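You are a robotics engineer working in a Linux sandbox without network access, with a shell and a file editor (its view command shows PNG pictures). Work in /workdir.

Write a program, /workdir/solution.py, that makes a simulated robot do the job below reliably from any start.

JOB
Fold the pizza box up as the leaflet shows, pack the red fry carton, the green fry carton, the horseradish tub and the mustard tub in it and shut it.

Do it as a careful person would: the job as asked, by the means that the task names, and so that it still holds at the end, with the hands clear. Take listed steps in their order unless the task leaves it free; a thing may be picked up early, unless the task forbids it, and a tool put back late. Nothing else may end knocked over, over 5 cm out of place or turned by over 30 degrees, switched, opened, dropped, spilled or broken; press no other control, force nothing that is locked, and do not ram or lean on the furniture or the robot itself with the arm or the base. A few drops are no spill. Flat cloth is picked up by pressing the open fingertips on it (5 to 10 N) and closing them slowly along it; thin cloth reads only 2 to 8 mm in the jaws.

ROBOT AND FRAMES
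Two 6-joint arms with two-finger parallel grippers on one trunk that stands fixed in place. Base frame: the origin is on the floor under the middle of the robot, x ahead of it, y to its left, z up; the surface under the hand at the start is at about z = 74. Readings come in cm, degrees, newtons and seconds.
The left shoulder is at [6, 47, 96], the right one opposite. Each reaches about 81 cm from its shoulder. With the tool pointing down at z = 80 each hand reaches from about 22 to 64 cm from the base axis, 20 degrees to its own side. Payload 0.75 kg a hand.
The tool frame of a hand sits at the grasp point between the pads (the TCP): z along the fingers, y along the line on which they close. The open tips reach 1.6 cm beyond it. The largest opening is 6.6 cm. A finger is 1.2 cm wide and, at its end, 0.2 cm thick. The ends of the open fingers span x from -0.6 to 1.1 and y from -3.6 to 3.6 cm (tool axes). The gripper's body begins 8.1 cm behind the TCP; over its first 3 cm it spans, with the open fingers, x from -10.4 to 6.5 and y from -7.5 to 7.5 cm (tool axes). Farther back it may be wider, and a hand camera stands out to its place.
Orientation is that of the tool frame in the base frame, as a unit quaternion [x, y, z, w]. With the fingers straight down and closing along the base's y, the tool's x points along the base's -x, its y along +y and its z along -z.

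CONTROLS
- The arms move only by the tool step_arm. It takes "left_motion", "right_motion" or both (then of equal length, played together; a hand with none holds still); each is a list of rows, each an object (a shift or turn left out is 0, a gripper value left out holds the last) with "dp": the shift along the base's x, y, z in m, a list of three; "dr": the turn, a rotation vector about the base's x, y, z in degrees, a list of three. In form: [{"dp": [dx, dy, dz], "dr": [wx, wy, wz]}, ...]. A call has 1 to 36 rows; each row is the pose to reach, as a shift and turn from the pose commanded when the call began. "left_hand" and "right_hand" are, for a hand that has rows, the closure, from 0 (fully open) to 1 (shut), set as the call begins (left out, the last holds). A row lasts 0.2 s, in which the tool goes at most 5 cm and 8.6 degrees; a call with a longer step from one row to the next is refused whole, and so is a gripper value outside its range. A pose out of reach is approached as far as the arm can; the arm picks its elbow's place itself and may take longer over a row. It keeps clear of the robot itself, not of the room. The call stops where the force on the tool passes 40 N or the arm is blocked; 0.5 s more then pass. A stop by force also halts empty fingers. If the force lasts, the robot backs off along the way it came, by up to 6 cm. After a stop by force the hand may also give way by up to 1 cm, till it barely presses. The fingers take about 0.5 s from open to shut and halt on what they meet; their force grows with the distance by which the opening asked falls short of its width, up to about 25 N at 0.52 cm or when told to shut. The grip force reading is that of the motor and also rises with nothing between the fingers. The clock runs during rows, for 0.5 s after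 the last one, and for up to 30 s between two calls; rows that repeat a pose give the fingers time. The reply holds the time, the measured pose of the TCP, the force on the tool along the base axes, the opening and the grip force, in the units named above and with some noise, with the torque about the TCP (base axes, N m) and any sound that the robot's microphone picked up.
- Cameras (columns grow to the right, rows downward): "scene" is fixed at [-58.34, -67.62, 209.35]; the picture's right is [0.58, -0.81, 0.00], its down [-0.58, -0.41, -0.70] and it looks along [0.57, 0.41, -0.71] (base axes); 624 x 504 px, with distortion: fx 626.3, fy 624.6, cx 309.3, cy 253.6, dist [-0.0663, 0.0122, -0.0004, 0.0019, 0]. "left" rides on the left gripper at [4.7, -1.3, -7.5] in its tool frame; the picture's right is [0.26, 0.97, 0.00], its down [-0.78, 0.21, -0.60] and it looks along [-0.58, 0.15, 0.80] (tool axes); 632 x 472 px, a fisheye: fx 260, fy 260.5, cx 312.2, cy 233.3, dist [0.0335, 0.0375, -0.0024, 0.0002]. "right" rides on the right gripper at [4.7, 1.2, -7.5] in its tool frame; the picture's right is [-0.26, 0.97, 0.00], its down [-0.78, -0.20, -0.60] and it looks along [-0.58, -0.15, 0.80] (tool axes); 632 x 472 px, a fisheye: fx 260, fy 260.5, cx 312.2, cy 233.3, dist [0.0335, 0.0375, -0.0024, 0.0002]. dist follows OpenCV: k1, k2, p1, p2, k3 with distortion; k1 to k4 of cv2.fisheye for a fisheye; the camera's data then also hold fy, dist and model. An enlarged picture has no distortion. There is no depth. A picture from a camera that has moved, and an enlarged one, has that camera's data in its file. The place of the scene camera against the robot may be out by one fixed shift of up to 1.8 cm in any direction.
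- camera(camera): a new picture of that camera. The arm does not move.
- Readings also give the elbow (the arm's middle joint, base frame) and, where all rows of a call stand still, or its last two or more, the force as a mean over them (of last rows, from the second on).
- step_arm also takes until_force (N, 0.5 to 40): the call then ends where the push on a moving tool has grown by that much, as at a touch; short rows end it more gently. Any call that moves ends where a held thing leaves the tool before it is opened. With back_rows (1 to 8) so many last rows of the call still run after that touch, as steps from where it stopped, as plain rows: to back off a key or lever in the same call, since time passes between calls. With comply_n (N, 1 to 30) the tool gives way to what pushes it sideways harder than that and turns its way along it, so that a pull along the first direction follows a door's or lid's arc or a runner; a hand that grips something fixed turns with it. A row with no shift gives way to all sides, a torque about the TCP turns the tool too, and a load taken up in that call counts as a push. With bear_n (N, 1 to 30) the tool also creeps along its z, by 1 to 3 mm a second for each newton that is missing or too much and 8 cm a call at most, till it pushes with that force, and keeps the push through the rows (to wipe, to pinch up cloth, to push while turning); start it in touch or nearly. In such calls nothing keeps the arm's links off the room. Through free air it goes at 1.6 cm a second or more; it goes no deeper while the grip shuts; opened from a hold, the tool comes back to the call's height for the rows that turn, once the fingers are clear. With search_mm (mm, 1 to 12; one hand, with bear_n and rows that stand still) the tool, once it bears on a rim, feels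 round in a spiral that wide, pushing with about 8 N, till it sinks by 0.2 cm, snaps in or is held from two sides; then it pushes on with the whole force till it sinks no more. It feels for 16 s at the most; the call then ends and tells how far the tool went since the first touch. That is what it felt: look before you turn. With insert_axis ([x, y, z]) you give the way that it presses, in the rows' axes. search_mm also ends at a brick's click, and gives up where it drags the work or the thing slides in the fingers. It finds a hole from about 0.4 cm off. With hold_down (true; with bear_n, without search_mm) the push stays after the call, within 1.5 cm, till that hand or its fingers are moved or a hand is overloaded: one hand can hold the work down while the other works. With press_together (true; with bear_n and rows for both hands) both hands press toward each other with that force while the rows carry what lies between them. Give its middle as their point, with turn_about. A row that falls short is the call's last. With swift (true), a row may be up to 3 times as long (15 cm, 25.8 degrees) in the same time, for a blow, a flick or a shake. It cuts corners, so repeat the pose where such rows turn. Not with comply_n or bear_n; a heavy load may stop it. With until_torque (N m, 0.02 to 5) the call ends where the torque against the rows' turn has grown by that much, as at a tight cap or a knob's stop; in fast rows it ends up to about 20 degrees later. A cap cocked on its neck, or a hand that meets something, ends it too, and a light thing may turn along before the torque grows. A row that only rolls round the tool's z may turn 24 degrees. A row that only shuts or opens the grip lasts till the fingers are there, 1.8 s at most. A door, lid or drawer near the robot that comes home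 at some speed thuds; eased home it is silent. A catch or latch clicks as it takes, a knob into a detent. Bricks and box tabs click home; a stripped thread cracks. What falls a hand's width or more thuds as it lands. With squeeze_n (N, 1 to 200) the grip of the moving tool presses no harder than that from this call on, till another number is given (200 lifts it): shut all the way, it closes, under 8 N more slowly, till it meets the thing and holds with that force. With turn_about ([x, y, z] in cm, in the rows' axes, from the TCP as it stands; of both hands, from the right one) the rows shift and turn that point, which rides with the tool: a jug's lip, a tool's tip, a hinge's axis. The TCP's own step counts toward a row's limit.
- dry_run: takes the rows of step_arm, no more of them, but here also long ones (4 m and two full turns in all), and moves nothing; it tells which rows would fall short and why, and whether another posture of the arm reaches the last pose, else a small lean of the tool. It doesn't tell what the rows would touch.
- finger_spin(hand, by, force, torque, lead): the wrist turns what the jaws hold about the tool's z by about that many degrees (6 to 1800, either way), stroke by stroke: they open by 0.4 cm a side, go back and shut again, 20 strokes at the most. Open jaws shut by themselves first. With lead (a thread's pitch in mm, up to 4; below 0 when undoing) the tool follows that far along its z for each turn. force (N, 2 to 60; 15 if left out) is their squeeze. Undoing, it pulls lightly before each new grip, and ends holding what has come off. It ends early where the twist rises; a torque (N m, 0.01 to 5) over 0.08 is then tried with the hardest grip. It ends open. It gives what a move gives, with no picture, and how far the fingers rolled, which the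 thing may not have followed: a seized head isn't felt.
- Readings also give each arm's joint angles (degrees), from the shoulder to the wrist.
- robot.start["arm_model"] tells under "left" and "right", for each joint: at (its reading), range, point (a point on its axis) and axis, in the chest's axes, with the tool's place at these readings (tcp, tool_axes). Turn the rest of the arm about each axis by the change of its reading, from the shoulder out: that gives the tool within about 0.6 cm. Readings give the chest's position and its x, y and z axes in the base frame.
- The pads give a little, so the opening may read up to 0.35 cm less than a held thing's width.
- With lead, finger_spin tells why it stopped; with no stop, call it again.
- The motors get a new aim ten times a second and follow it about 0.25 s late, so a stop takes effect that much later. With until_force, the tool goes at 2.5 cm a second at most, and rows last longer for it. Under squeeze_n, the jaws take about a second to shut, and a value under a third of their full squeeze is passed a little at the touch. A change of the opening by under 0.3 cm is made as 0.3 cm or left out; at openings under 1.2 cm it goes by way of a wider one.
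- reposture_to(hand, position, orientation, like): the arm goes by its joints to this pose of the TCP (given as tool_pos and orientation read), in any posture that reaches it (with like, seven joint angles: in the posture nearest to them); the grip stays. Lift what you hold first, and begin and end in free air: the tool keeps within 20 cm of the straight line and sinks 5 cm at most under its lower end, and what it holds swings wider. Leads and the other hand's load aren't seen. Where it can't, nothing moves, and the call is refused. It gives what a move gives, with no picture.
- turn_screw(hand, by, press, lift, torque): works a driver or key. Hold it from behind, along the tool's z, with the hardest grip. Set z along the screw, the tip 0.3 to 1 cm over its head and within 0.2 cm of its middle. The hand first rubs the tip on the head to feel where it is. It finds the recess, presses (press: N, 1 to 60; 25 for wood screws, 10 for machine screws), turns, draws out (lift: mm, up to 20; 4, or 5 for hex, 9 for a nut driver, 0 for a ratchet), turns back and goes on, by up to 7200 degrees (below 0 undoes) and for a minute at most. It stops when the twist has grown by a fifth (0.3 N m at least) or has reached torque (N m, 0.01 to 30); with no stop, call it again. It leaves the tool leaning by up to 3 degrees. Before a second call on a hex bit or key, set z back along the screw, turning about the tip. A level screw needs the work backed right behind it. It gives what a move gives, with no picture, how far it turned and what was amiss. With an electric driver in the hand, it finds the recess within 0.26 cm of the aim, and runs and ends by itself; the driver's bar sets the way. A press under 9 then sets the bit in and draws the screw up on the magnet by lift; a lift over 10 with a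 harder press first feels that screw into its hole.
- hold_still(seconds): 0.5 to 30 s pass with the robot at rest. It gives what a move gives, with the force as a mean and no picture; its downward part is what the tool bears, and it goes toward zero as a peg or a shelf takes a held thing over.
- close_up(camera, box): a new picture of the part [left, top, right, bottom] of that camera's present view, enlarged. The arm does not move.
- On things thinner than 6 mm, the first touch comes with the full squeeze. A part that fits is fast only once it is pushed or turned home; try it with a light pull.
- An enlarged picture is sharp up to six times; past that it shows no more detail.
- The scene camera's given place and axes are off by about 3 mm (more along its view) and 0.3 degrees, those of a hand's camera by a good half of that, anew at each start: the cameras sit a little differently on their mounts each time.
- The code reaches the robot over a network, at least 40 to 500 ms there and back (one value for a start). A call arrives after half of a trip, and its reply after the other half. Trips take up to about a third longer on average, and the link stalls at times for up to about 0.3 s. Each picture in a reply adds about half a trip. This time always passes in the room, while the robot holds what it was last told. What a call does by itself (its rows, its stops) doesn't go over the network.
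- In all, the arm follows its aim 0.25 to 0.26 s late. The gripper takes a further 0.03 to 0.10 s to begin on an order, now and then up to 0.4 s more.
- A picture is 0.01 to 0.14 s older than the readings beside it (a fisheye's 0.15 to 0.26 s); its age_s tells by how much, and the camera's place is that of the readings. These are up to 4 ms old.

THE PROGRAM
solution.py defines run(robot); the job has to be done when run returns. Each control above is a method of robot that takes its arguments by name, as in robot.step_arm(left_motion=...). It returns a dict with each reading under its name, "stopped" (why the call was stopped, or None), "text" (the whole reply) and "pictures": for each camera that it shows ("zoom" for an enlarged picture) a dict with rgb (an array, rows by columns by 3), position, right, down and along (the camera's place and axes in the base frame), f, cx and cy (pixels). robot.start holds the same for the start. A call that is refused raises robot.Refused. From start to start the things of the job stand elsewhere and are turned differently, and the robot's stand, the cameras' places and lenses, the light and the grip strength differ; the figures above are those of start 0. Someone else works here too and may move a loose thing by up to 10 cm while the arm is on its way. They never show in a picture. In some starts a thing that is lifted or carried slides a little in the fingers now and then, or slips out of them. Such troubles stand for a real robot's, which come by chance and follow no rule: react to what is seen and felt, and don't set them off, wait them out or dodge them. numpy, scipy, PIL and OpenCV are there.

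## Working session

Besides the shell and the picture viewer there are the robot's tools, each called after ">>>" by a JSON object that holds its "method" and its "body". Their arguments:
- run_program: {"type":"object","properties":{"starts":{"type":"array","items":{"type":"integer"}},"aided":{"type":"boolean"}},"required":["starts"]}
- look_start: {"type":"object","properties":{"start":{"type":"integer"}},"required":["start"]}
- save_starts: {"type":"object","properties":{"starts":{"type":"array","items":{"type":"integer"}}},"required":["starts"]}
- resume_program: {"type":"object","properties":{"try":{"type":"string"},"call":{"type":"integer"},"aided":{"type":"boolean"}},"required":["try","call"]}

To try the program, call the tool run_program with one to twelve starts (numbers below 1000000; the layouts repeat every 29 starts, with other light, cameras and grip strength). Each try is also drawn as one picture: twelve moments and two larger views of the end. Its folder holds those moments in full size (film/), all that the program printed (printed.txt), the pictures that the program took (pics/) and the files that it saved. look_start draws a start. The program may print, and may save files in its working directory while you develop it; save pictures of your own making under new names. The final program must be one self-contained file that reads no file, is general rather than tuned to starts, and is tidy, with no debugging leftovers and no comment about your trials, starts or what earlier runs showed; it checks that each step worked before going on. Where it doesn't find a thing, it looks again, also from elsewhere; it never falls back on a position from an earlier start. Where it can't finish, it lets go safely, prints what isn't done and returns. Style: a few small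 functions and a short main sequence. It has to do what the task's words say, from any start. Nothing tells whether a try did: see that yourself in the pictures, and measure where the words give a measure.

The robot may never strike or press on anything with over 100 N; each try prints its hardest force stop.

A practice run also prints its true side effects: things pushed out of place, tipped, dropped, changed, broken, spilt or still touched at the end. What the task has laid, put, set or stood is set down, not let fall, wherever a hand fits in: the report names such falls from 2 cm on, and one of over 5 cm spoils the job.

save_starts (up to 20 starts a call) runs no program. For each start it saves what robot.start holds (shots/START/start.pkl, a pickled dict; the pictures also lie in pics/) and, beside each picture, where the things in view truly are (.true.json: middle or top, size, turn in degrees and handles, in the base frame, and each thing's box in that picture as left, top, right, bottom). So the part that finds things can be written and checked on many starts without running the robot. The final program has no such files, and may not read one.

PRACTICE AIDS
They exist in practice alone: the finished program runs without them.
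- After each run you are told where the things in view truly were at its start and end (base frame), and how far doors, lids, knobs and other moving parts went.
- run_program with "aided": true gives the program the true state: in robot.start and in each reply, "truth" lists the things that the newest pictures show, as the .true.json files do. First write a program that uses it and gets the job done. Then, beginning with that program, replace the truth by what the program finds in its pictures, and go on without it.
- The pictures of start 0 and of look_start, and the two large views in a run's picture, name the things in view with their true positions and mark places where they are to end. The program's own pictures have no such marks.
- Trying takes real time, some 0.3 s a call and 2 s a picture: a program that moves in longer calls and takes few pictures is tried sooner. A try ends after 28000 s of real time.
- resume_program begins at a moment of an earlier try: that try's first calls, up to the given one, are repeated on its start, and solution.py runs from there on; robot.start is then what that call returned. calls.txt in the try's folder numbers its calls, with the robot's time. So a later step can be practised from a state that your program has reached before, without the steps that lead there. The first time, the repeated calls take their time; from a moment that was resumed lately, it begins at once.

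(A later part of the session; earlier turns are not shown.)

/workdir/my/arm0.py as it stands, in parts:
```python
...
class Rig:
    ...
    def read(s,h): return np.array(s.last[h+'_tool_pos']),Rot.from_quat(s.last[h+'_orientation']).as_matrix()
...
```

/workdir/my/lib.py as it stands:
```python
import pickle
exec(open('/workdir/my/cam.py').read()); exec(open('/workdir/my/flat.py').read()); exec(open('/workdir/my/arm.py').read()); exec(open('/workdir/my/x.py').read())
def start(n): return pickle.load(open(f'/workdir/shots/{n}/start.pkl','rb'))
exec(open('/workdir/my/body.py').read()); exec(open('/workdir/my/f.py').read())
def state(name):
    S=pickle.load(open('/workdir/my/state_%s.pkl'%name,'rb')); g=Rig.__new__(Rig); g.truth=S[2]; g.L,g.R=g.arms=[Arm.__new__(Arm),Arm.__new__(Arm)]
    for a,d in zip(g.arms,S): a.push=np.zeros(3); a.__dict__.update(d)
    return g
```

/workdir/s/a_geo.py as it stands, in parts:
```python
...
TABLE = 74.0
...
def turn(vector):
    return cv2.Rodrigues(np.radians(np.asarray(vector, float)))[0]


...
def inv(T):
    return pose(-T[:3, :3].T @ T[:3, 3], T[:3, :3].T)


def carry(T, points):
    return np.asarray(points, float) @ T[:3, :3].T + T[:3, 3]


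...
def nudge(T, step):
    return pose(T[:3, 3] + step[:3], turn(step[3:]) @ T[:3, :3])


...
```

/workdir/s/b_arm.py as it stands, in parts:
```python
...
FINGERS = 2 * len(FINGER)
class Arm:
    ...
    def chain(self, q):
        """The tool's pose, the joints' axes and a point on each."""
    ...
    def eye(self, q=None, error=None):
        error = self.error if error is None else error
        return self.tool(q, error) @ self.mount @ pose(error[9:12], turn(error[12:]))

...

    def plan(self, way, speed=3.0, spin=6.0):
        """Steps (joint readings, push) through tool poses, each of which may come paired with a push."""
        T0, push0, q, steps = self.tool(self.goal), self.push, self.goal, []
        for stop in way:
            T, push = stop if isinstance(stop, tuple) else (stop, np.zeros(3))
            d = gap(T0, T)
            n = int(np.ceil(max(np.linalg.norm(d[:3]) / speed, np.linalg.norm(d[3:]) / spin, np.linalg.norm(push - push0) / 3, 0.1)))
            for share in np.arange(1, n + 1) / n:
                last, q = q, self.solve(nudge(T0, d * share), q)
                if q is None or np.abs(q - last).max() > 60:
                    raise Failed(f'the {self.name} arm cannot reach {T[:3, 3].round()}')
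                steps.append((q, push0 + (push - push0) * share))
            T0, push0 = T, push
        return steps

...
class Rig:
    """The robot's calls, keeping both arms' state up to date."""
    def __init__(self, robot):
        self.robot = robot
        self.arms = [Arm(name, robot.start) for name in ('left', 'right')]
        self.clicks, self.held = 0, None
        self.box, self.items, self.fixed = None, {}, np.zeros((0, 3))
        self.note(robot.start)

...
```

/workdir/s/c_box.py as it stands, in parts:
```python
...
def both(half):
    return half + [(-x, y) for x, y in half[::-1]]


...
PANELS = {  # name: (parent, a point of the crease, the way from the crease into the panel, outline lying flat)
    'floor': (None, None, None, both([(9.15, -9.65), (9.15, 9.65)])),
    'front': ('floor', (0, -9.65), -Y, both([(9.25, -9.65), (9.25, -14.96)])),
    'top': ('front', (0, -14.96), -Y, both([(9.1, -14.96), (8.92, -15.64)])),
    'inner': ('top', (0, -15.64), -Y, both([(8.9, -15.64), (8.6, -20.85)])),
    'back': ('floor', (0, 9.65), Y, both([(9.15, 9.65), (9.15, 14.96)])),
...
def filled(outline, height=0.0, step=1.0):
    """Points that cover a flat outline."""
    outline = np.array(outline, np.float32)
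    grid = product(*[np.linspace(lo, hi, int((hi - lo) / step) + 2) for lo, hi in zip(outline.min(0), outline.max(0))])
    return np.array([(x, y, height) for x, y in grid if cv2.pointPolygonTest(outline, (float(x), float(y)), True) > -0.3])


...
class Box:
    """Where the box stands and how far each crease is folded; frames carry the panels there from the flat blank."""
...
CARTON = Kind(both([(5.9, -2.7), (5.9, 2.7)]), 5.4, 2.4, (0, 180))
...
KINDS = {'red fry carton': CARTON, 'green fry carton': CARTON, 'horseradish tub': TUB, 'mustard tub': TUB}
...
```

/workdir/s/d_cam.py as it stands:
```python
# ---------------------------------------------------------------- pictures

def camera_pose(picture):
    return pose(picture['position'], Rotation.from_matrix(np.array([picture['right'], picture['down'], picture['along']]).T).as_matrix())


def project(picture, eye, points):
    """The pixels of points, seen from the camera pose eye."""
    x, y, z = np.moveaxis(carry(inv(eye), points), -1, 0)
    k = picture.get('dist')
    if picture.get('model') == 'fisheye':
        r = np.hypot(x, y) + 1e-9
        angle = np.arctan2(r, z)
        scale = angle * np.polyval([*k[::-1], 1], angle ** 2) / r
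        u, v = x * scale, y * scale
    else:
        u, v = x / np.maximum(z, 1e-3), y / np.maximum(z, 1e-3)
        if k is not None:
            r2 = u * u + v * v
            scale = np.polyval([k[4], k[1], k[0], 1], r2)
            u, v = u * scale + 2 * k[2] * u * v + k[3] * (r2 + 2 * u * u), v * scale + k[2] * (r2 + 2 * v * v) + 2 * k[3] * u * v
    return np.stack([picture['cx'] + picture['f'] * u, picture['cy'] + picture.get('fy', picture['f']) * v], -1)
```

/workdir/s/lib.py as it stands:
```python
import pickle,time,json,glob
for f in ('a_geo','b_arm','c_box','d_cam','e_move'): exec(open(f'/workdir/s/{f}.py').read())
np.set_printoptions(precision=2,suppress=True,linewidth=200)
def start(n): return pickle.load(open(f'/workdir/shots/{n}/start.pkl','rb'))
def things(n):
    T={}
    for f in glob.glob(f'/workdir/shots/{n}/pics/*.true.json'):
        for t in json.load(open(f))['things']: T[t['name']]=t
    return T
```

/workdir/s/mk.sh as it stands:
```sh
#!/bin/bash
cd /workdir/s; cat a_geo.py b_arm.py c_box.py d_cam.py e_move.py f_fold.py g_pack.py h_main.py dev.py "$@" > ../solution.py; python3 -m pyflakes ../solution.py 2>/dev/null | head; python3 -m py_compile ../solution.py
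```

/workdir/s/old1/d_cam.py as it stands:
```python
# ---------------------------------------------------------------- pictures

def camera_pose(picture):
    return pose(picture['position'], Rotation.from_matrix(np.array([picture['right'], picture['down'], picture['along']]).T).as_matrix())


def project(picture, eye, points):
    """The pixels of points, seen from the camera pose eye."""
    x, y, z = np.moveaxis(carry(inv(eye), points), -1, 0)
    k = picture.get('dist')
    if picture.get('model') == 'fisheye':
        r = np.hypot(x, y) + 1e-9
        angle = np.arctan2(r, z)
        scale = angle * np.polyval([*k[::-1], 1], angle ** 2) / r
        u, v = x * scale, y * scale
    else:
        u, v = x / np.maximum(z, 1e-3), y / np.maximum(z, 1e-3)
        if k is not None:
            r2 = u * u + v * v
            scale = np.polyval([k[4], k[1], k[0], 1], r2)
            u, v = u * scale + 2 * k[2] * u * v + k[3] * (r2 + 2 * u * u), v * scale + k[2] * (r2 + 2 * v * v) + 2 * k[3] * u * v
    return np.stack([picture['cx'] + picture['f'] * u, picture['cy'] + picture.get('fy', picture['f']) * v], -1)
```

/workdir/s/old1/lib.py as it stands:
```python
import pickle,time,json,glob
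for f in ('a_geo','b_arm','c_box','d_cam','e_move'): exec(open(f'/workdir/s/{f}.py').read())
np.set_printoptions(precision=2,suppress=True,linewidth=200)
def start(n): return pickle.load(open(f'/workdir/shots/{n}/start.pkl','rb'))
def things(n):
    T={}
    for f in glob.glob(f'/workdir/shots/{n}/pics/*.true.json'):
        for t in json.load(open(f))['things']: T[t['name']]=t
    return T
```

```bash
cd /workdir/s; cat > t.py <<'EOF'
exec(open('/workdir/s/lib.py').read())
def feat(rgb):
    f=cv2.GaussianBlur(rgb.astype(np.float32),(0,0),0.7)+3; L=np.log(f)
    return np.dstack([L[...,0]-L[...,2],L[...,1]-(L[...,0]+L[...,2])/2,f.mean(-1)])
rows=[]
for n in (0,5,10,12,17,23):
    S=start(n); ims=[]
    for c in ('scene','left','right'):
        p=S['pictures'][c]; F=feat(p['rgb'])
        w=cv2.applyColorMap(np.clip((F[...,0]+0.3)/1.8*255,0,255).astype(np.uint8),cv2.COLORMAP_TURBO)
        ims.append(cv2.resize(np.hstack([p['rgb'][...,::-1],w]),(632,240),interpolation=cv2.INTER_AREA))
    rows.append(np.hstack(ims))
cv2.imwrite('/workdir/my/a.png',np.vstack(rows))
for n in list(range(0,32,2)):
    S=start(n); T=things(n); b=T['pizza box']; B=Box((*b['centre'][:2],b['yaw']))
    out=[]
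    for c in ('scene','left','right'):
        p=S['pictures'][c]; F=feat(p['rgb'])
        def st(P):
            uv=project(p,camera_pose(p),P).round().astype(int); ok=(uv>5).all(1)&(uv<np.array(F.shape[1::-1])-5).all(1); v=F[uv[ok,1],uv[ok,0]]; v=v[v[:,2]>0.6*np.percentile(v[:,2],85)]; return np.median(v,0)
        card=st(carry(B.floor,filled(both([(9,-15),(9,30)])))); tab=st(carry(B.floor,np.r_[filled([(-23,-15),(-18,-15),(-18,30),(-23,30)]),filled(both([(12,-32),(12,-25)]))]))
        out.append('%5.2f %5.2f %3.0f /%5.2f %5.2f %3.0f'%(*card,*tab))
    print(n,' | '.join(out))
EOF
python3 t.py
```

```text
0  0.50  0.06 132 / 0.03  0.02 118 |  0.52  0.07 142 / 0.07  0.03 120 |  0.57  0.10 108 / 0.12  0.06  92
2  0.54  0.06 162 / 0.09  0.02 140 |  0.73  0.04 155 / 0.28 -0.01 144 |  0.53  0.05 163 / 0.10  0.01 143
4  0.55  0.07 142 / 0.11  0.03 117 |  0.47  0.06 197 / 0.05  0.02 165 |  0.53  0.07 176 / 0.09  0.02 147
6  0.68  0.05 117 / 0.24  0.01 104 |  0.63  0.07 140 / 0.18  0.02 120 |  0.62  0.07 133 / 0.18  0.02 111
8  0.57  0.06 143 / 0.12  0.02 108 |  0.51  0.08 138 / 0.06  0.03 109 |  0.47  0.07 142 / 0.04  0.03 116
10  0.57  0.05 107 / 0.12  0.01  98 |  0.58  0.06 140 / 0.12  0.01 131 |  0.64  0.04 119 / 0.19 -0.01 103
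12  0.41  0.07 139 /-0.01  0.03 124 |  0.63  0.07 181 / 0.23  0.03 165 |  0.78  0.05 166 / 0.37  0.00 166
14  0.58  0.07 122 / 0.13  0.02 116 |  0.53  0.08 148 / 0.09  0.04 138 |  0.60  0.06 124 / 0.16  0.02 110
16  0.57  0.07 123 / 0.11  0.03 102 |  0.53  0.09 161 / 0.08  0.05 140 |  0.49  0.10 127 / 0.04  0.05 114
18  0.67  0.06 135 / 0.22  0.01 125 |  0.63  0.04 159 / 0.21 -0.00 145 |  0.59  0.06 167 / 0.16  0.02 142
20  0.56  0.05 116 / 0.11  0.01 105 |  0.62  0.04 153 / 0.19 -0.01 135 |  0.59  0.05 131 / 0.16  0.00 117
22  0.61  0.08 149 / 0.18  0.04 113 |  0.57  0.08 203 / 0.18  0.03 156 |  0.60  0.08 155 / 0.17  0.04 123
24  0.62  0.07 171 / 0.20  0.02 153 |  0.62  0.05 172 / 0.20  0.01 148 |  0.63  0.04 168 / 0.21  0.00 148
26  0.56  0.07 155 / 0.12  0.02 138 |  0.60  0.06 148 / 0.17  0.01 137 |  0.62  0.05 155 / 0.19  0.01 132
28  0.58  0.07 169 / 0.15  0.03 162 |  0.58  0.06 197 / 0.16  0.02 170 |  0.54  0.07 195 / 0.13  0.03 231
30  0.62  0.08 153 / 0.18  0.03 143 |  0.63  0.07 183 / 0.20  0.03 166 |  0.62  0.07 172 / 0.23  0.02 175
```

View /workdir/my/a.png

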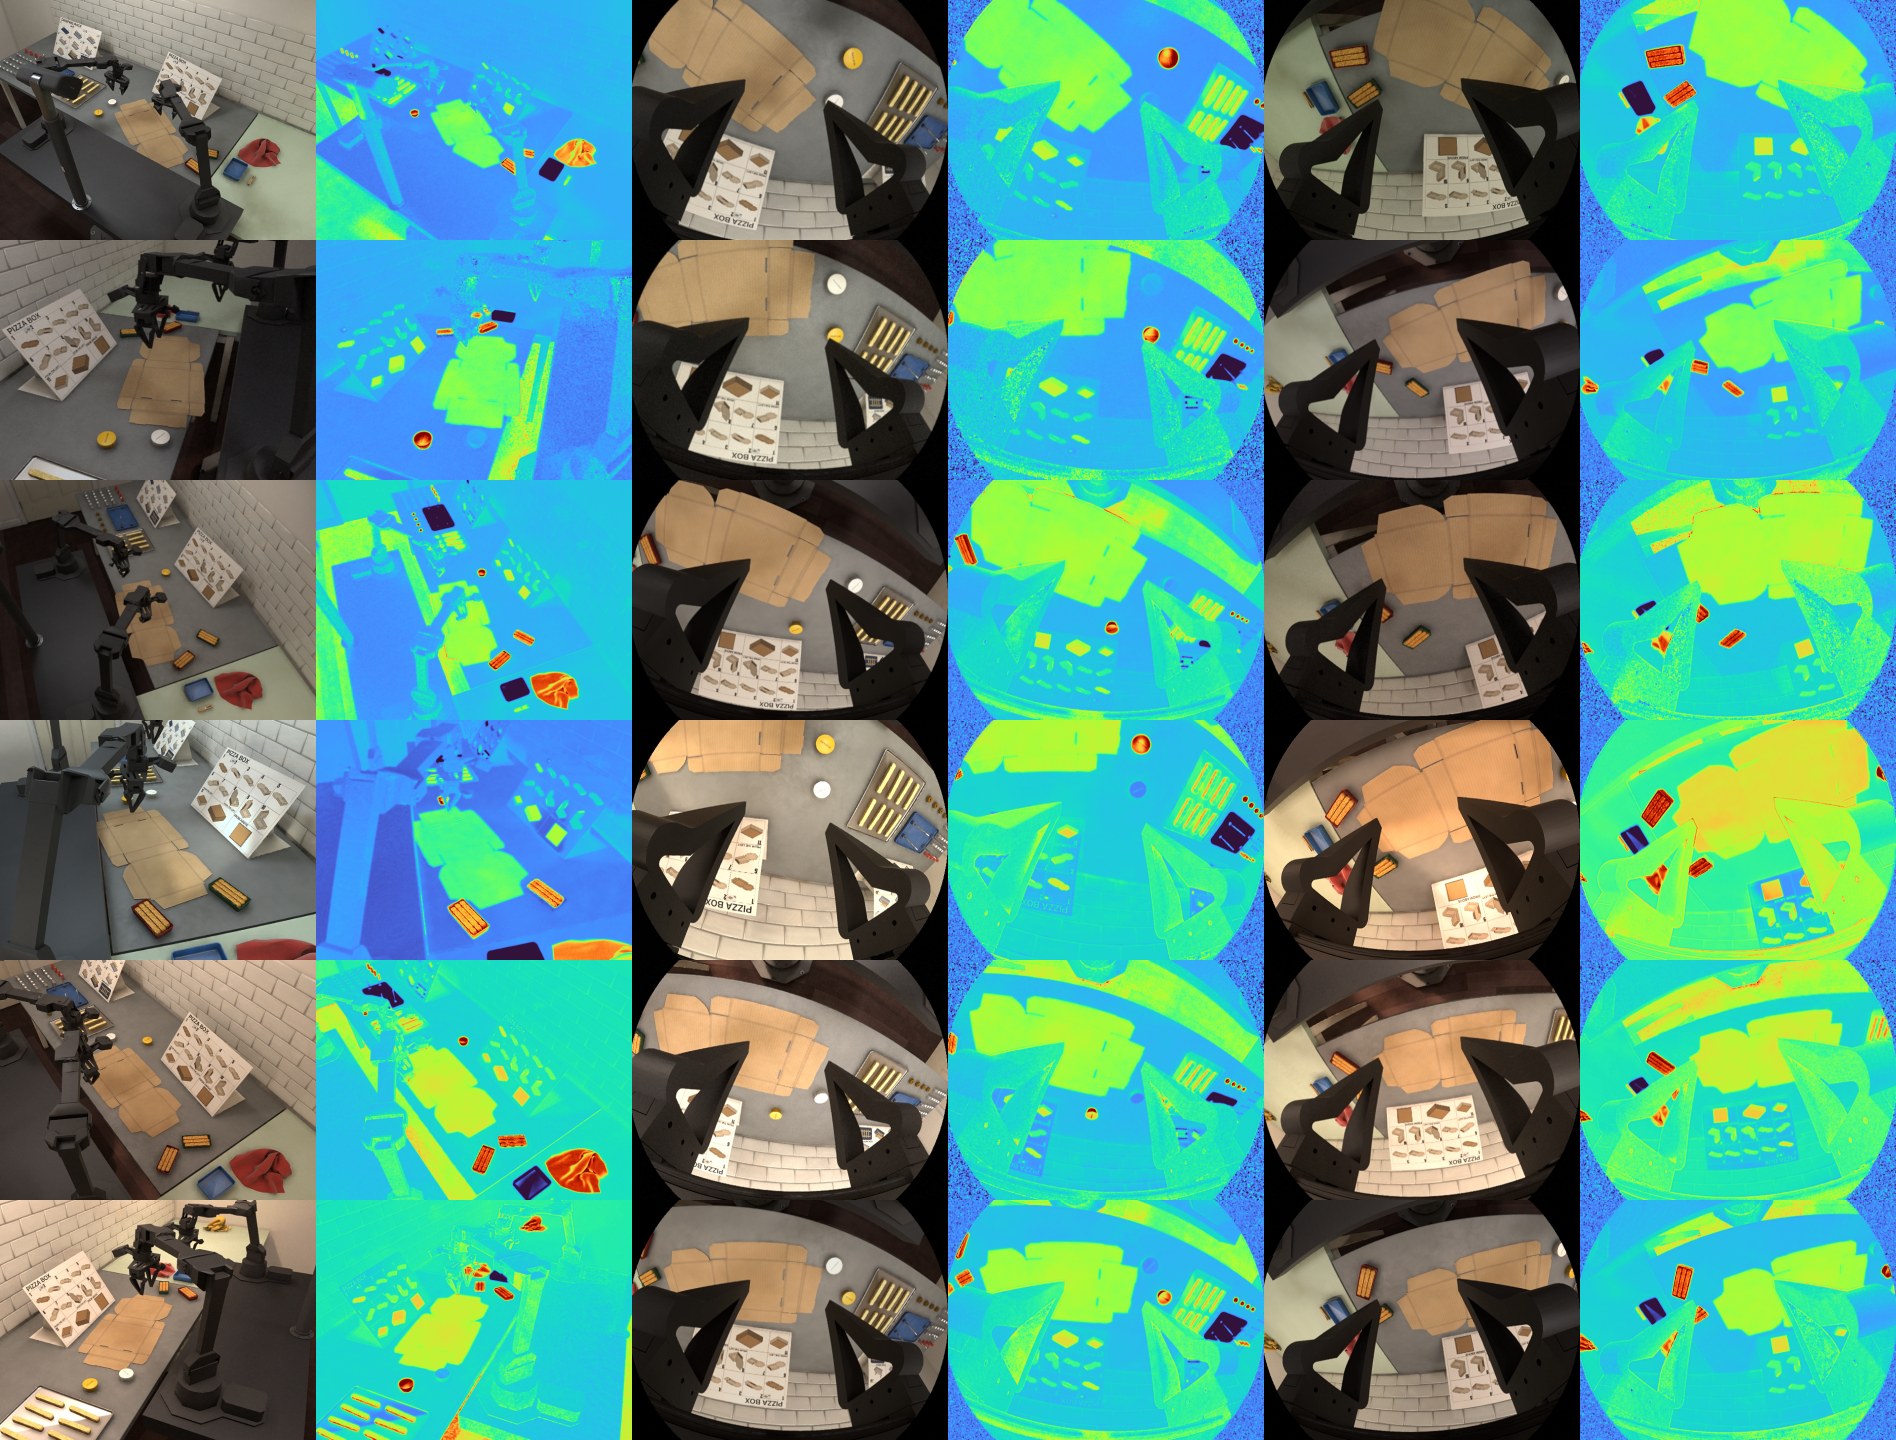

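```bash
cd /workdir/s; python3 - <<'EOF'
s=open('old1/d_cam.py').read().rstrip()
s+='''


def ramp(values, low, high):
    return np.clip((values - low) / (high - low), 0, 1)


def grid(height=0.0, step=0.5):
    """Points over the table, x along the rows and y along the columns."""
    x, y = np.meshgrid(np.arange(12, 92, step), np.arange(-66, 72, step), indexing='ij')
    return np.dstack([x, y, np.full_like(x, TABLE + height)])


def sampled(image, pixels):
    pixels = np.asarray(pixels, np.float32)
    return cv2.remap(image, pixels[..., 0], pixels[..., 1], cv2.INTER_LINEAR)


class View:
    """A picture in colours relative to the table's grey, with the parts that the arms hide marked."""

    def __init__(self, rig, picture, arm=None):
        self.picture, self.arm, self.q = picture, arm, arm and arm.q.copy()
        self.aim(rig)
        logs = np.log(cv2.GaussianBlur(picture['rgb'].astype(np.float32), (0, 0), 0.7) + 3)
        self.seen = self.unhidden(rig)
        if arm not in rig.greys:
            rig.greys[arm] = self.grey(logs)
        red, green, blue = np.moveaxis(logs - rig.greys[arm], -1, 0)
        self.warmth, self.redness, self.light = red - blue, red - green, green

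    def aim(self, rig):
        self.eye = self.arm.eye(self.q) if self.arm else nudge(camera_pose(self.picture), rig.scene_error)

    def pixels(self, points):
        return project(self.picture, self.eye, points)

    def unhidden(self, rig):
        seen = np.ones(self.picture['rgb'].shape[:2], np.float32)
        if self.arm:
            cv2.circle(seen, (int(self.picture['cx']), int(self.picture['cy'])), 500, 0, 2 * int(500 - 1.2 * self.picture['f']))
        for arm in rig.arms:
            spheres = arm.spheres(arm.q)[:FINGERS] if arm is self.arm else arm.body()
            local = carry(inv(self.eye), spheres[:, :3])
            for pixel, radius, point in zip(self.pixels(spheres[:, :3]), spheres[:, 3], local):
                distance = np.linalg.norm(point)
                if point[2] > 0.2 * distance:
                    cv2.circle(seen, tuple(pixel.astype(int).tolist()), int(self.picture['f'] * (radius + 0.1 + distance / 150) / distance), 0, -1)
        return seen

    def grey(self, logs):
        """The table's colour: that of the coolest of the well lit parts before the robot."""
        pixels = self.pixels(grid(step=1)[15:55, 30:120])
        colours = sampled(logs, pixels)[sampled(self.seen, pixels) > 0.9]
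        colours = colours[colours[:, 1] > np.percentile(colours[:, 1], 60) - 0.45]
        warmth = colours[:, 0] - colours[:, 2]
        return np.median(colours[np.abs(warmth - np.percentile(warmth, 20)) < 0.07], 0).astype(np.float32)

    def evidence(self, name):
        """From -1 (something else) over 0 (not known) to 1 (the named thing)."""
        lit, fries = ramp(self.light, -1.3, -0.9), ramp(self.warmth, 0.6, 0.9) * ramp(self.redness, 0.8, 0.6)
        red, green = ramp(self.redness, 0.55, 0.85), ramp(self.redness, -0.15, -0.4)
        value = {'box': lambda: (2 * ramp(self.warmth, 0.1, 0.36) - 0.7) * lit - 0.3,
                 'table': lambda: 2 * ramp(np.abs(self.warmth), 0.22, 0.14) * ramp(np.abs(self.redness - self.warmth / 2), 0.08, 0.05)
                 * ramp(self.light, -0.75, -0.55) * ramp(self.light, 0.5, 0.35) - 1,
                 'red fry carton': lambda: 2 * np.maximum(fries, red) - 1 - 3 * green,
                 'green fry carton': lambda: 2 * np.maximum(fries, green) - 1 - 3 * red,
                 'horseradish tub': lambda: 2 * ramp(self.light - self.warmth / 2, -0.2, 0.6) - 1,
                 'mustard tub': lambda: 2 * ramp(self.warmth - 2 * self.redness, 0.3, 0.8) * ramp(self.warmth, 0.6, 0.9) - 1}[name]()
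        return value * self.seen

    def covered(self, outlines):
        mask = np.zeros(self.seen.shape, np.uint8)
        for outline in outlines:
            cv2.fillPoly(mask, [np.clip(self.pixels(outline) * 8, -1e5, 1e5).astype(np.int32)], 1, shift=3)
        return mask


def plan_view(views, name, height=0.0):
    """The evidence for a thing on a level plane, as the mean over the views."""
    total, weight = 0, 1e-3
    for view in views:
        pixels = view.pixels(grid(height))
        total, weight = total + sampled(view.evidence(name), pixels), weight + sampled(view.seen, pixels)
    return total / weight


def search(image, outlines, yaws):
    """The score and the place at which flat outlines best stand out from their surroundings in a plan view."""
    size = 2 * int(2 * max(np.linalg.norm(outline, axis=1).max() for outline in outlines) + 5) + 1
    found = []
    for yaw in yaws:
        inside = np.zeros((size, size), np.uint8)
        for outline in outlines:
            cv2.fillPoly(inside, [(8 * (2 * outline @ turn(Z * yaw)[1::-1, :2].T + size // 2)).astype(np.int32)], 1, shift=3)
        ring = cv2.dilate(inside, np.ones((7, 7))) - inside
        scores = cv2.filter2D(image, -1, (inside / inside.sum() - ring / ring.sum()) / 2)
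        best = np.unravel_index(scores.argmax(), scores.shape)
        found.append((scores[best], (*grid()[best][:2], yaw)))
    return max(found)


'''
open('d_cam.py','w').write(s)
s=open('b_arm.py').read()
s=s.replace('''    def plan(self''','''    def body(self):
        """The whole arm as spheres, where it is now."""
        elbow = self.chain(self.q)[2][2]
        return np.r_[self.spheres(self.q), np.c_[np.linspace(self.shoulder - 15 * Z, self.shoulder, 4), [6] * 4], np.c_[np.linspace(self.shoulder, elbow, 9), [4.5] * 9]]

    def plan(self''')
s=s.replace("        self.box, self.items","        self.greys, self.scene_error = {}, np.zeros(6)\n        self.box, self.items")
open('b_arm.py','w').write(s)
EOF
cat > t.py <<'EOF'
exec(open('/workdir/s/lib.py').read())
class Rb:
    def __init__(s,n): s.start=start(n)
ims=[]
for n in list(range(32))+[37,58,66]:
    rig=Rig(Rb(n)); T=things(n); b=T['pizza box']; t=time.time()
    V=[View(rig,rig.robot.start['pictures']['scene'])]+[View(rig,rig.robot.start['pictures'][a.name],a) for a in rig.arms]
    E=plan_view(V,'box'); O=[np.array(p[3]) for p in PANELS.values()]
    r=sorted([search(E,O,range(k,k+180,6)) for k in (-90,90)])[::-1]
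    out=f"{n} {r[0][0]:.2f} {r[1][0]:.2f} {np.array(r[0][1])[:2]-b['centre'][:2]} {(r[0][1][2]-b['yaw']+180)%360-180:.0f}"
    for name,k in KINDS.items():
        sc,pl=search(plan_view(V[:1],name,k.height),[np.array(k.outline)],range(0,180,10) if k is CARTON else [0])
        out+=f" | {sc:.2f} {np.linalg.norm(np.array(pl[:2])-T[name]['centre'][:2]):4.1f}"
    print(out,round(time.time()-t,1))
    if n in (0,5,10,12,18,23):
        ims.append(np.hstack([cv2.resize(np.clip((v.evidence(k)+1)*127,0,255).astype(np.uint8),(316,240)) for k in ('box','table') for v in V]))
cv2.imwrite('/workdir/my/a.png',np.vstack(ims))
EOF
python3 t.py
```

```text
0 0.81 0.70 [-0.2  0.4] 1 | 0.67 28.0 | 0.52 18.6 | 0.68  0.6 | 0.61  1.0 2.6
1 0.74 0.65 [-0.9  0.6] -3 | 0.82  2.0 | 0.73 21.6 | 0.65  2.5 | 0.40  4.2 2.9
2 0.72 0.63 [-0.9  1.3] 2 | 0.84 24.9 | 0.52  4.5 | 0.68  1.8 | 0.73  1.8 2.7
3 0.53 0.53 [ -5.8 -16.2] 173 | 0.84  1.9 | 0.75 39.0 | 0.45 101.5 | 0.64  3.1 2.7
4 0.82 0.67 [0. 0.] 1 | 0.87 32.8 | 0.73  1.4 | 0.43 49.1 | 0.25 29.0 2.7
5 0.68 0.57 [-0.1 -0.1] 0 | 0.65 24.3 | 0.84 19.9 | 0.77  0.5 | 0.71  0.1 2.9
6 0.75 0.65 [ 0.2 -1. ] -1 | 0.74  0.3 | 0.70  0.6 | 0.72  1.6 | 0.66  2.5 2.7
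7 0.57 0.53 [0.3 1.6] -3 | 0.72 33.8 | 0.64  2.4 | 0.71  1.3 | 0.67  1.1 2.7
8 0.79 0.67 [0.5 0.2] 1 | 0.50 37.0 | 0.56 21.0 | 0.69  0.6 | 0.62  0.4 2.9
9 0.63 0.62 [-1.1  0.1] 3 | 0.62 21.1 | 0.60  1.1 | 0.72  0.7 | 0.53  0.6 2.7
10 0.65 0.56 [ 1.2 -0.1] 0 | 0.84  1.5 | 0.78 18.2 | 0.42 65.1 | 0.64  2.5 2.6
11 0.72 0.67 [0.5 0.5] 3 | 0.74  3.8 | 0.84 28.8 | 0.67  2.0 | 0.70  3.1 2.4
12 0.79 0.67 [ 0.3 -0.4] 1 | 0.85 23.2 | 0.80  1.7 | 0.69  1.4 | 0.27 26.7 2.5
13 0.56 0.53 [-0.3  1.9] 3 | 0.78 26.1 | 0.72  2.3 | 0.69  0.7 | 0.61  1.0 2.7
14 0.64 0.57 [0.  0.3] -2 | 0.66 15.3 | 0.83 13.6 | 0.68  0.2 | 0.63  0.3 2.9
15 0.65 0.60 [-0.3  0.3] 2 | 0.84 17.7 | 0.90 18.9 | 0.72  0.7 | 0.65  1.7 2.8
16 0.76 0.66 [0.4 0.5] -4 | 0.86  0.4 | 0.78 25.1 | 0.68  0.5 | 0.59  1.0 2.9
17 0.78 0.67 [-0.6 -0.7] 1 | 0.75  0.5 | 0.69  0.7 | 0.43 68.9 | 0.69  1.8 2.8
18 0.64 0.59 [ 0.9 -0.2] -3 | 0.66 14.7 | 0.69 14.2 | 0.61  0.4 | 0.40  0.1 2.7
19 0.66 0.57 [0.2 0. ] 4 | 0.69 16.5 | 1.02 15.4 | 0.69  0.9 | 0.53  1.3 2.8
20 0.66 0.58 [ 0.  -0.4] -1 | 0.61  3.6 | 0.58 31.4 | 0.71  0.5 | 0.72  0.7 2.7
21 0.71 0.61 [-0.3  0.9] -2 | 0.84 28.7 | 0.74  1.7 | 0.66  2.1 | 0.31  4.2 2.8
22 0.65 0.57 [0.5 0.5] 0 | 0.79  1.7 | 0.72 21.1 | 0.63  0.3 | 0.27 55.1 2.9
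23 0.88 0.73 [-1.1  1.5] -1 | 0.72 13.0 | 0.59  4.7 | 0.70  1.8 | 0.72  2.1 2.7
24 0.73 0.62 [0.3 0.3] 0 | 0.79  0.8 | 0.86 26.7 | 0.52 40.0 | 0.33 111.7 2.7
25 0.70 0.64 [0.2 0.4] -3 | 0.83 22.3 | 0.74  1.5 | 0.77  0.4 | 0.36  1.2 2.8
26 0.73 0.63 [0.3 0.7] 0 | 0.43 26.5 | 0.74 22.7 | 0.73  0.9 | 0.65  1.2 2.7
27 0.71 0.65 [0.3 0.3] -2 | 0.81  0.4 | 0.77 18.8 | 0.37 36.7 | 0.34  1.4 2.7
28 0.69 0.62 [0.2 0.6] -3 | 0.83  2.1 | 0.81 30.8 | 0.66  1.1 | 0.48  1.8 2.9
29 0.72 0.61 [1.3 1.4] 1 | 0.81 14.5 | 0.79  9.9 | 0.67  2.1 | 0.72  2.5 2.9
30 0.75 0.63 [-1.4  1.1] -3 | 0.51  3.4 | 0.82 20.6 | 0.68  1.0 | 0.69  2.1 2.9
31 0.73 0.59 [-0.9 -1.2] 2 | 0.78  1.5 | 0.72  2.1 | 0.46 66.5 | 0.61  2.8 2.7
37 0.81 0.66 [0.5 0.2] 1 | 0.88 27.7 | 0.50 27.9 | 0.62  1.1 | 0.26 17.4 2.7
58 0.73 0.61 [0.3 0.9] 1 | 0.84  4.2 | 0.94 11.5 | 0.68  0.7 | 0.50  1.0 2.8
66 0.77 0.66 [0.  0.2] 1 | 0.76  0.8 | 0.74  1.3 | 0.70  0.8 | 0.64  1.1 2.9
```

View /workdir/my/a.png

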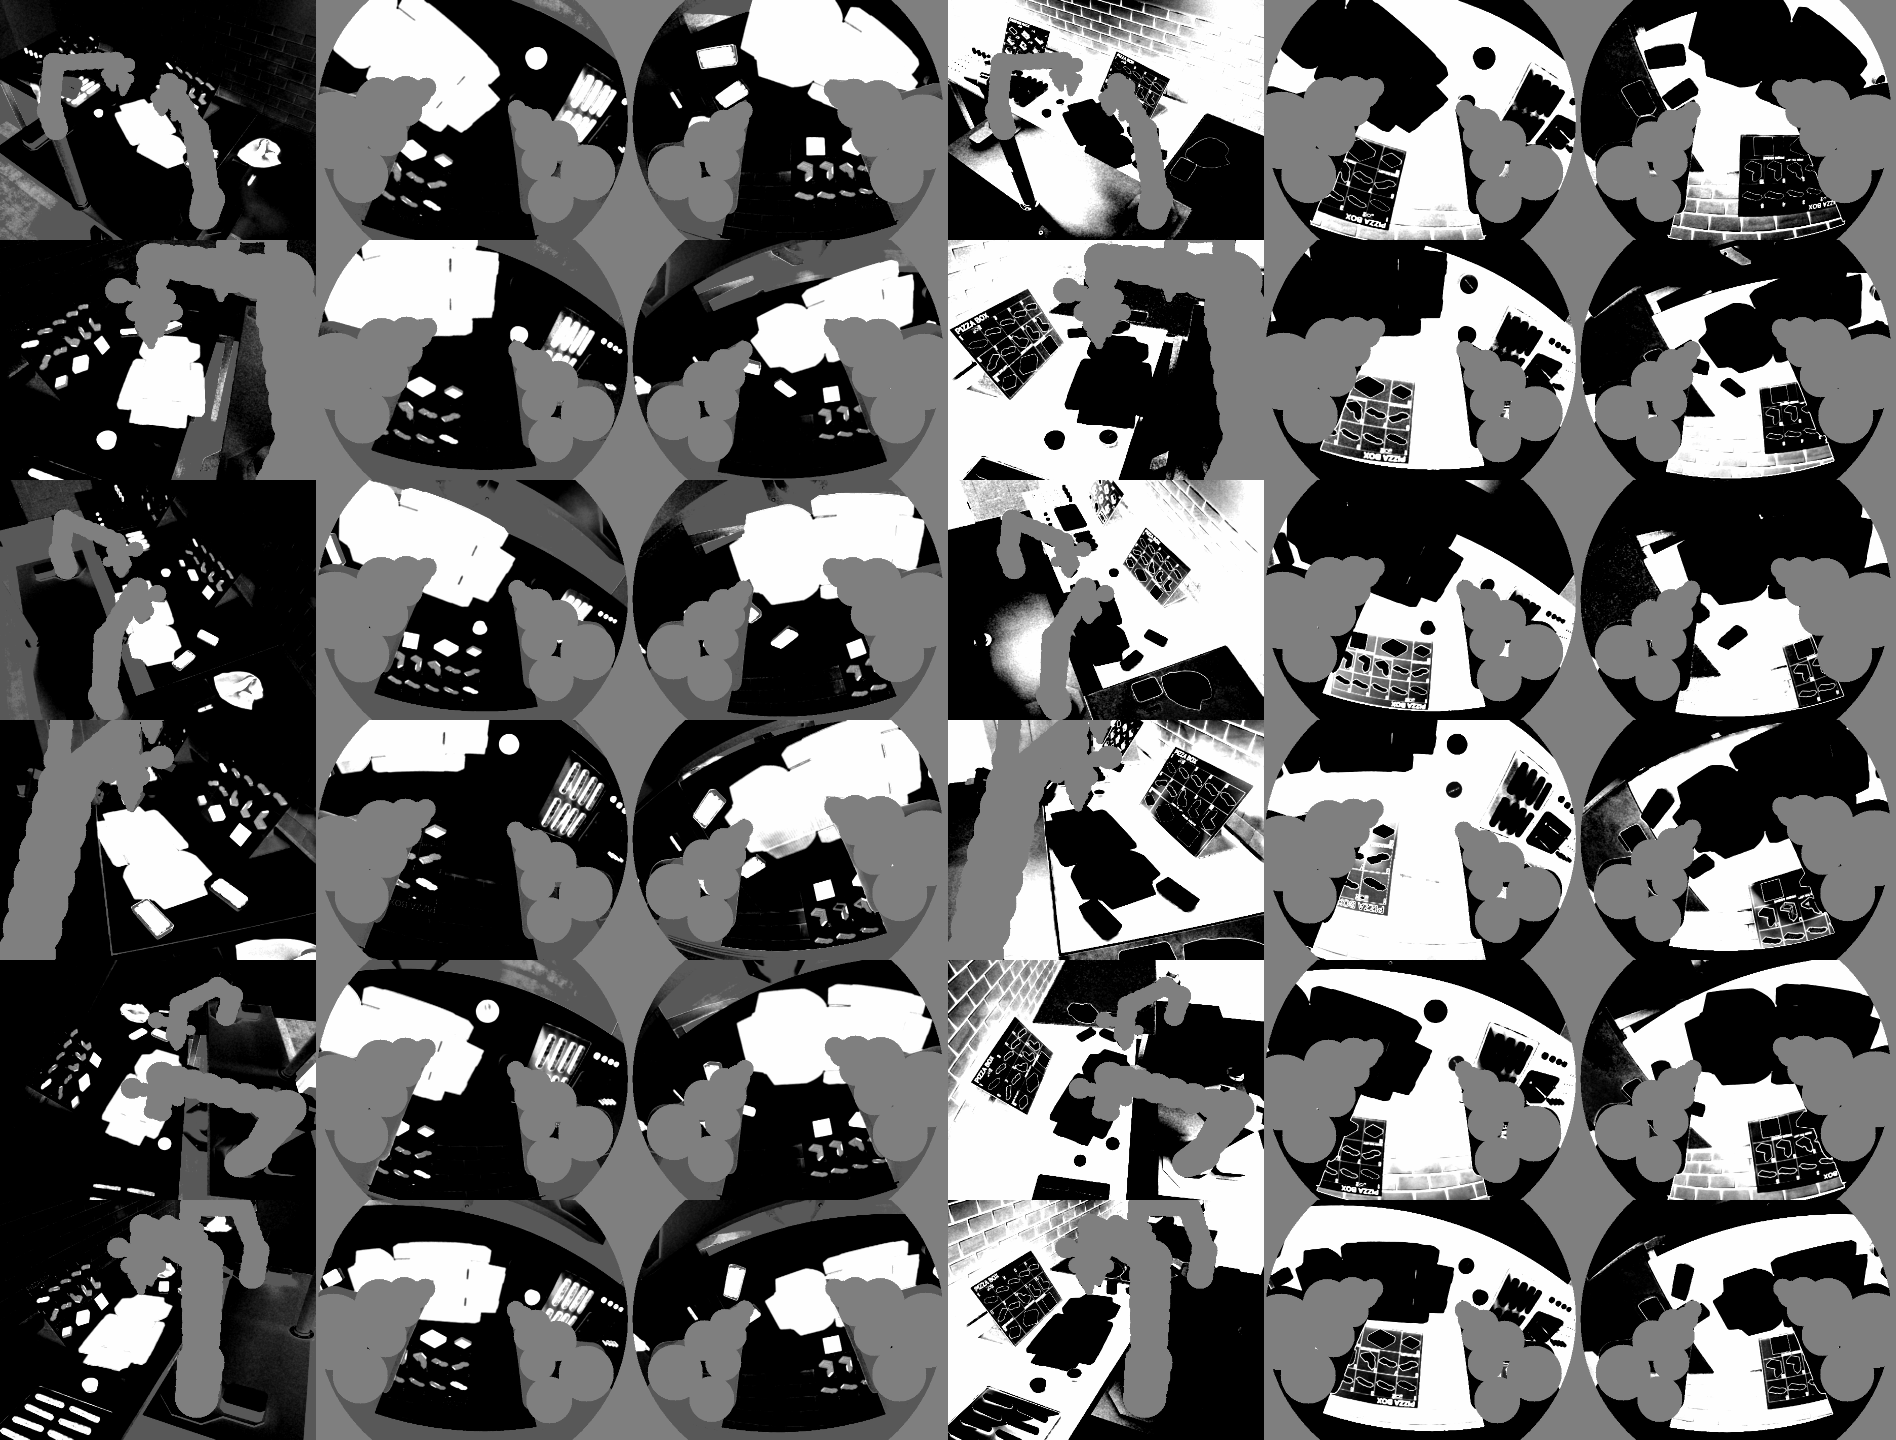

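```bash
cd /workdir; ls; ls s s/old1 my | head -120; wc -l s/*.py
```

```text
__pycache__
mk.sh
my
pics
runs
s
shots
solution.py
start0
my:
a.png
arm.py
arm0.py
body.py
cam.py
e1.py
e10.py
e2.py
e3.py
e4.py
e5.py
e6.py
e7.py
e8.py
e9.py
f.py
fitdata.pkl
flat.py
geo.py
handpics.pkl
lib.py
m0.png
m1.png
mont.py
rect.py
rect_raw.png
state_a5.pkl
state_b5.pkl
state_c5.pkl
state_w5.pkl
t1.py
t10.py
t11.py
t12.py
t2.py
t3.py
t4.py
t5.py
t6.py
t7.py
t8.py
t9.py
x.py

s:
a.png
a_geo.py
b_arm.py
c_box.py
d_cam.py
dev.py
e_move.py
f_fold.py
fake.py
g_pack.py
h_main.py
last.sh
lib.py
mk.sh
off.py
old1
res.sh
st
t.py
x1.py
x2.py
x3.py

s/old1:
a_geo.py
b_arm.py
c_box.py
d_cam.py
dev.py
e_move.py
f_fold.py
fake.py
lib.py
off.py
t.py
x1.py
x2.py
x3.py
   93 s/a_geo.py
  188 s/b_arm.py
   75 s/c_box.py
  123 s/d_cam.py
   97 s/dev.py
  118 s/e_move.py
  377 s/f_fold.py
   45 s/fake.py
  139 s/g_pack.py
   60 s/h_main.py
    9 s/lib.py
    9 s/off.py
   17 s/t.py
   30 s/x1.py
    9 s/x2.py
   15 s/x3.py
 1404 total
```

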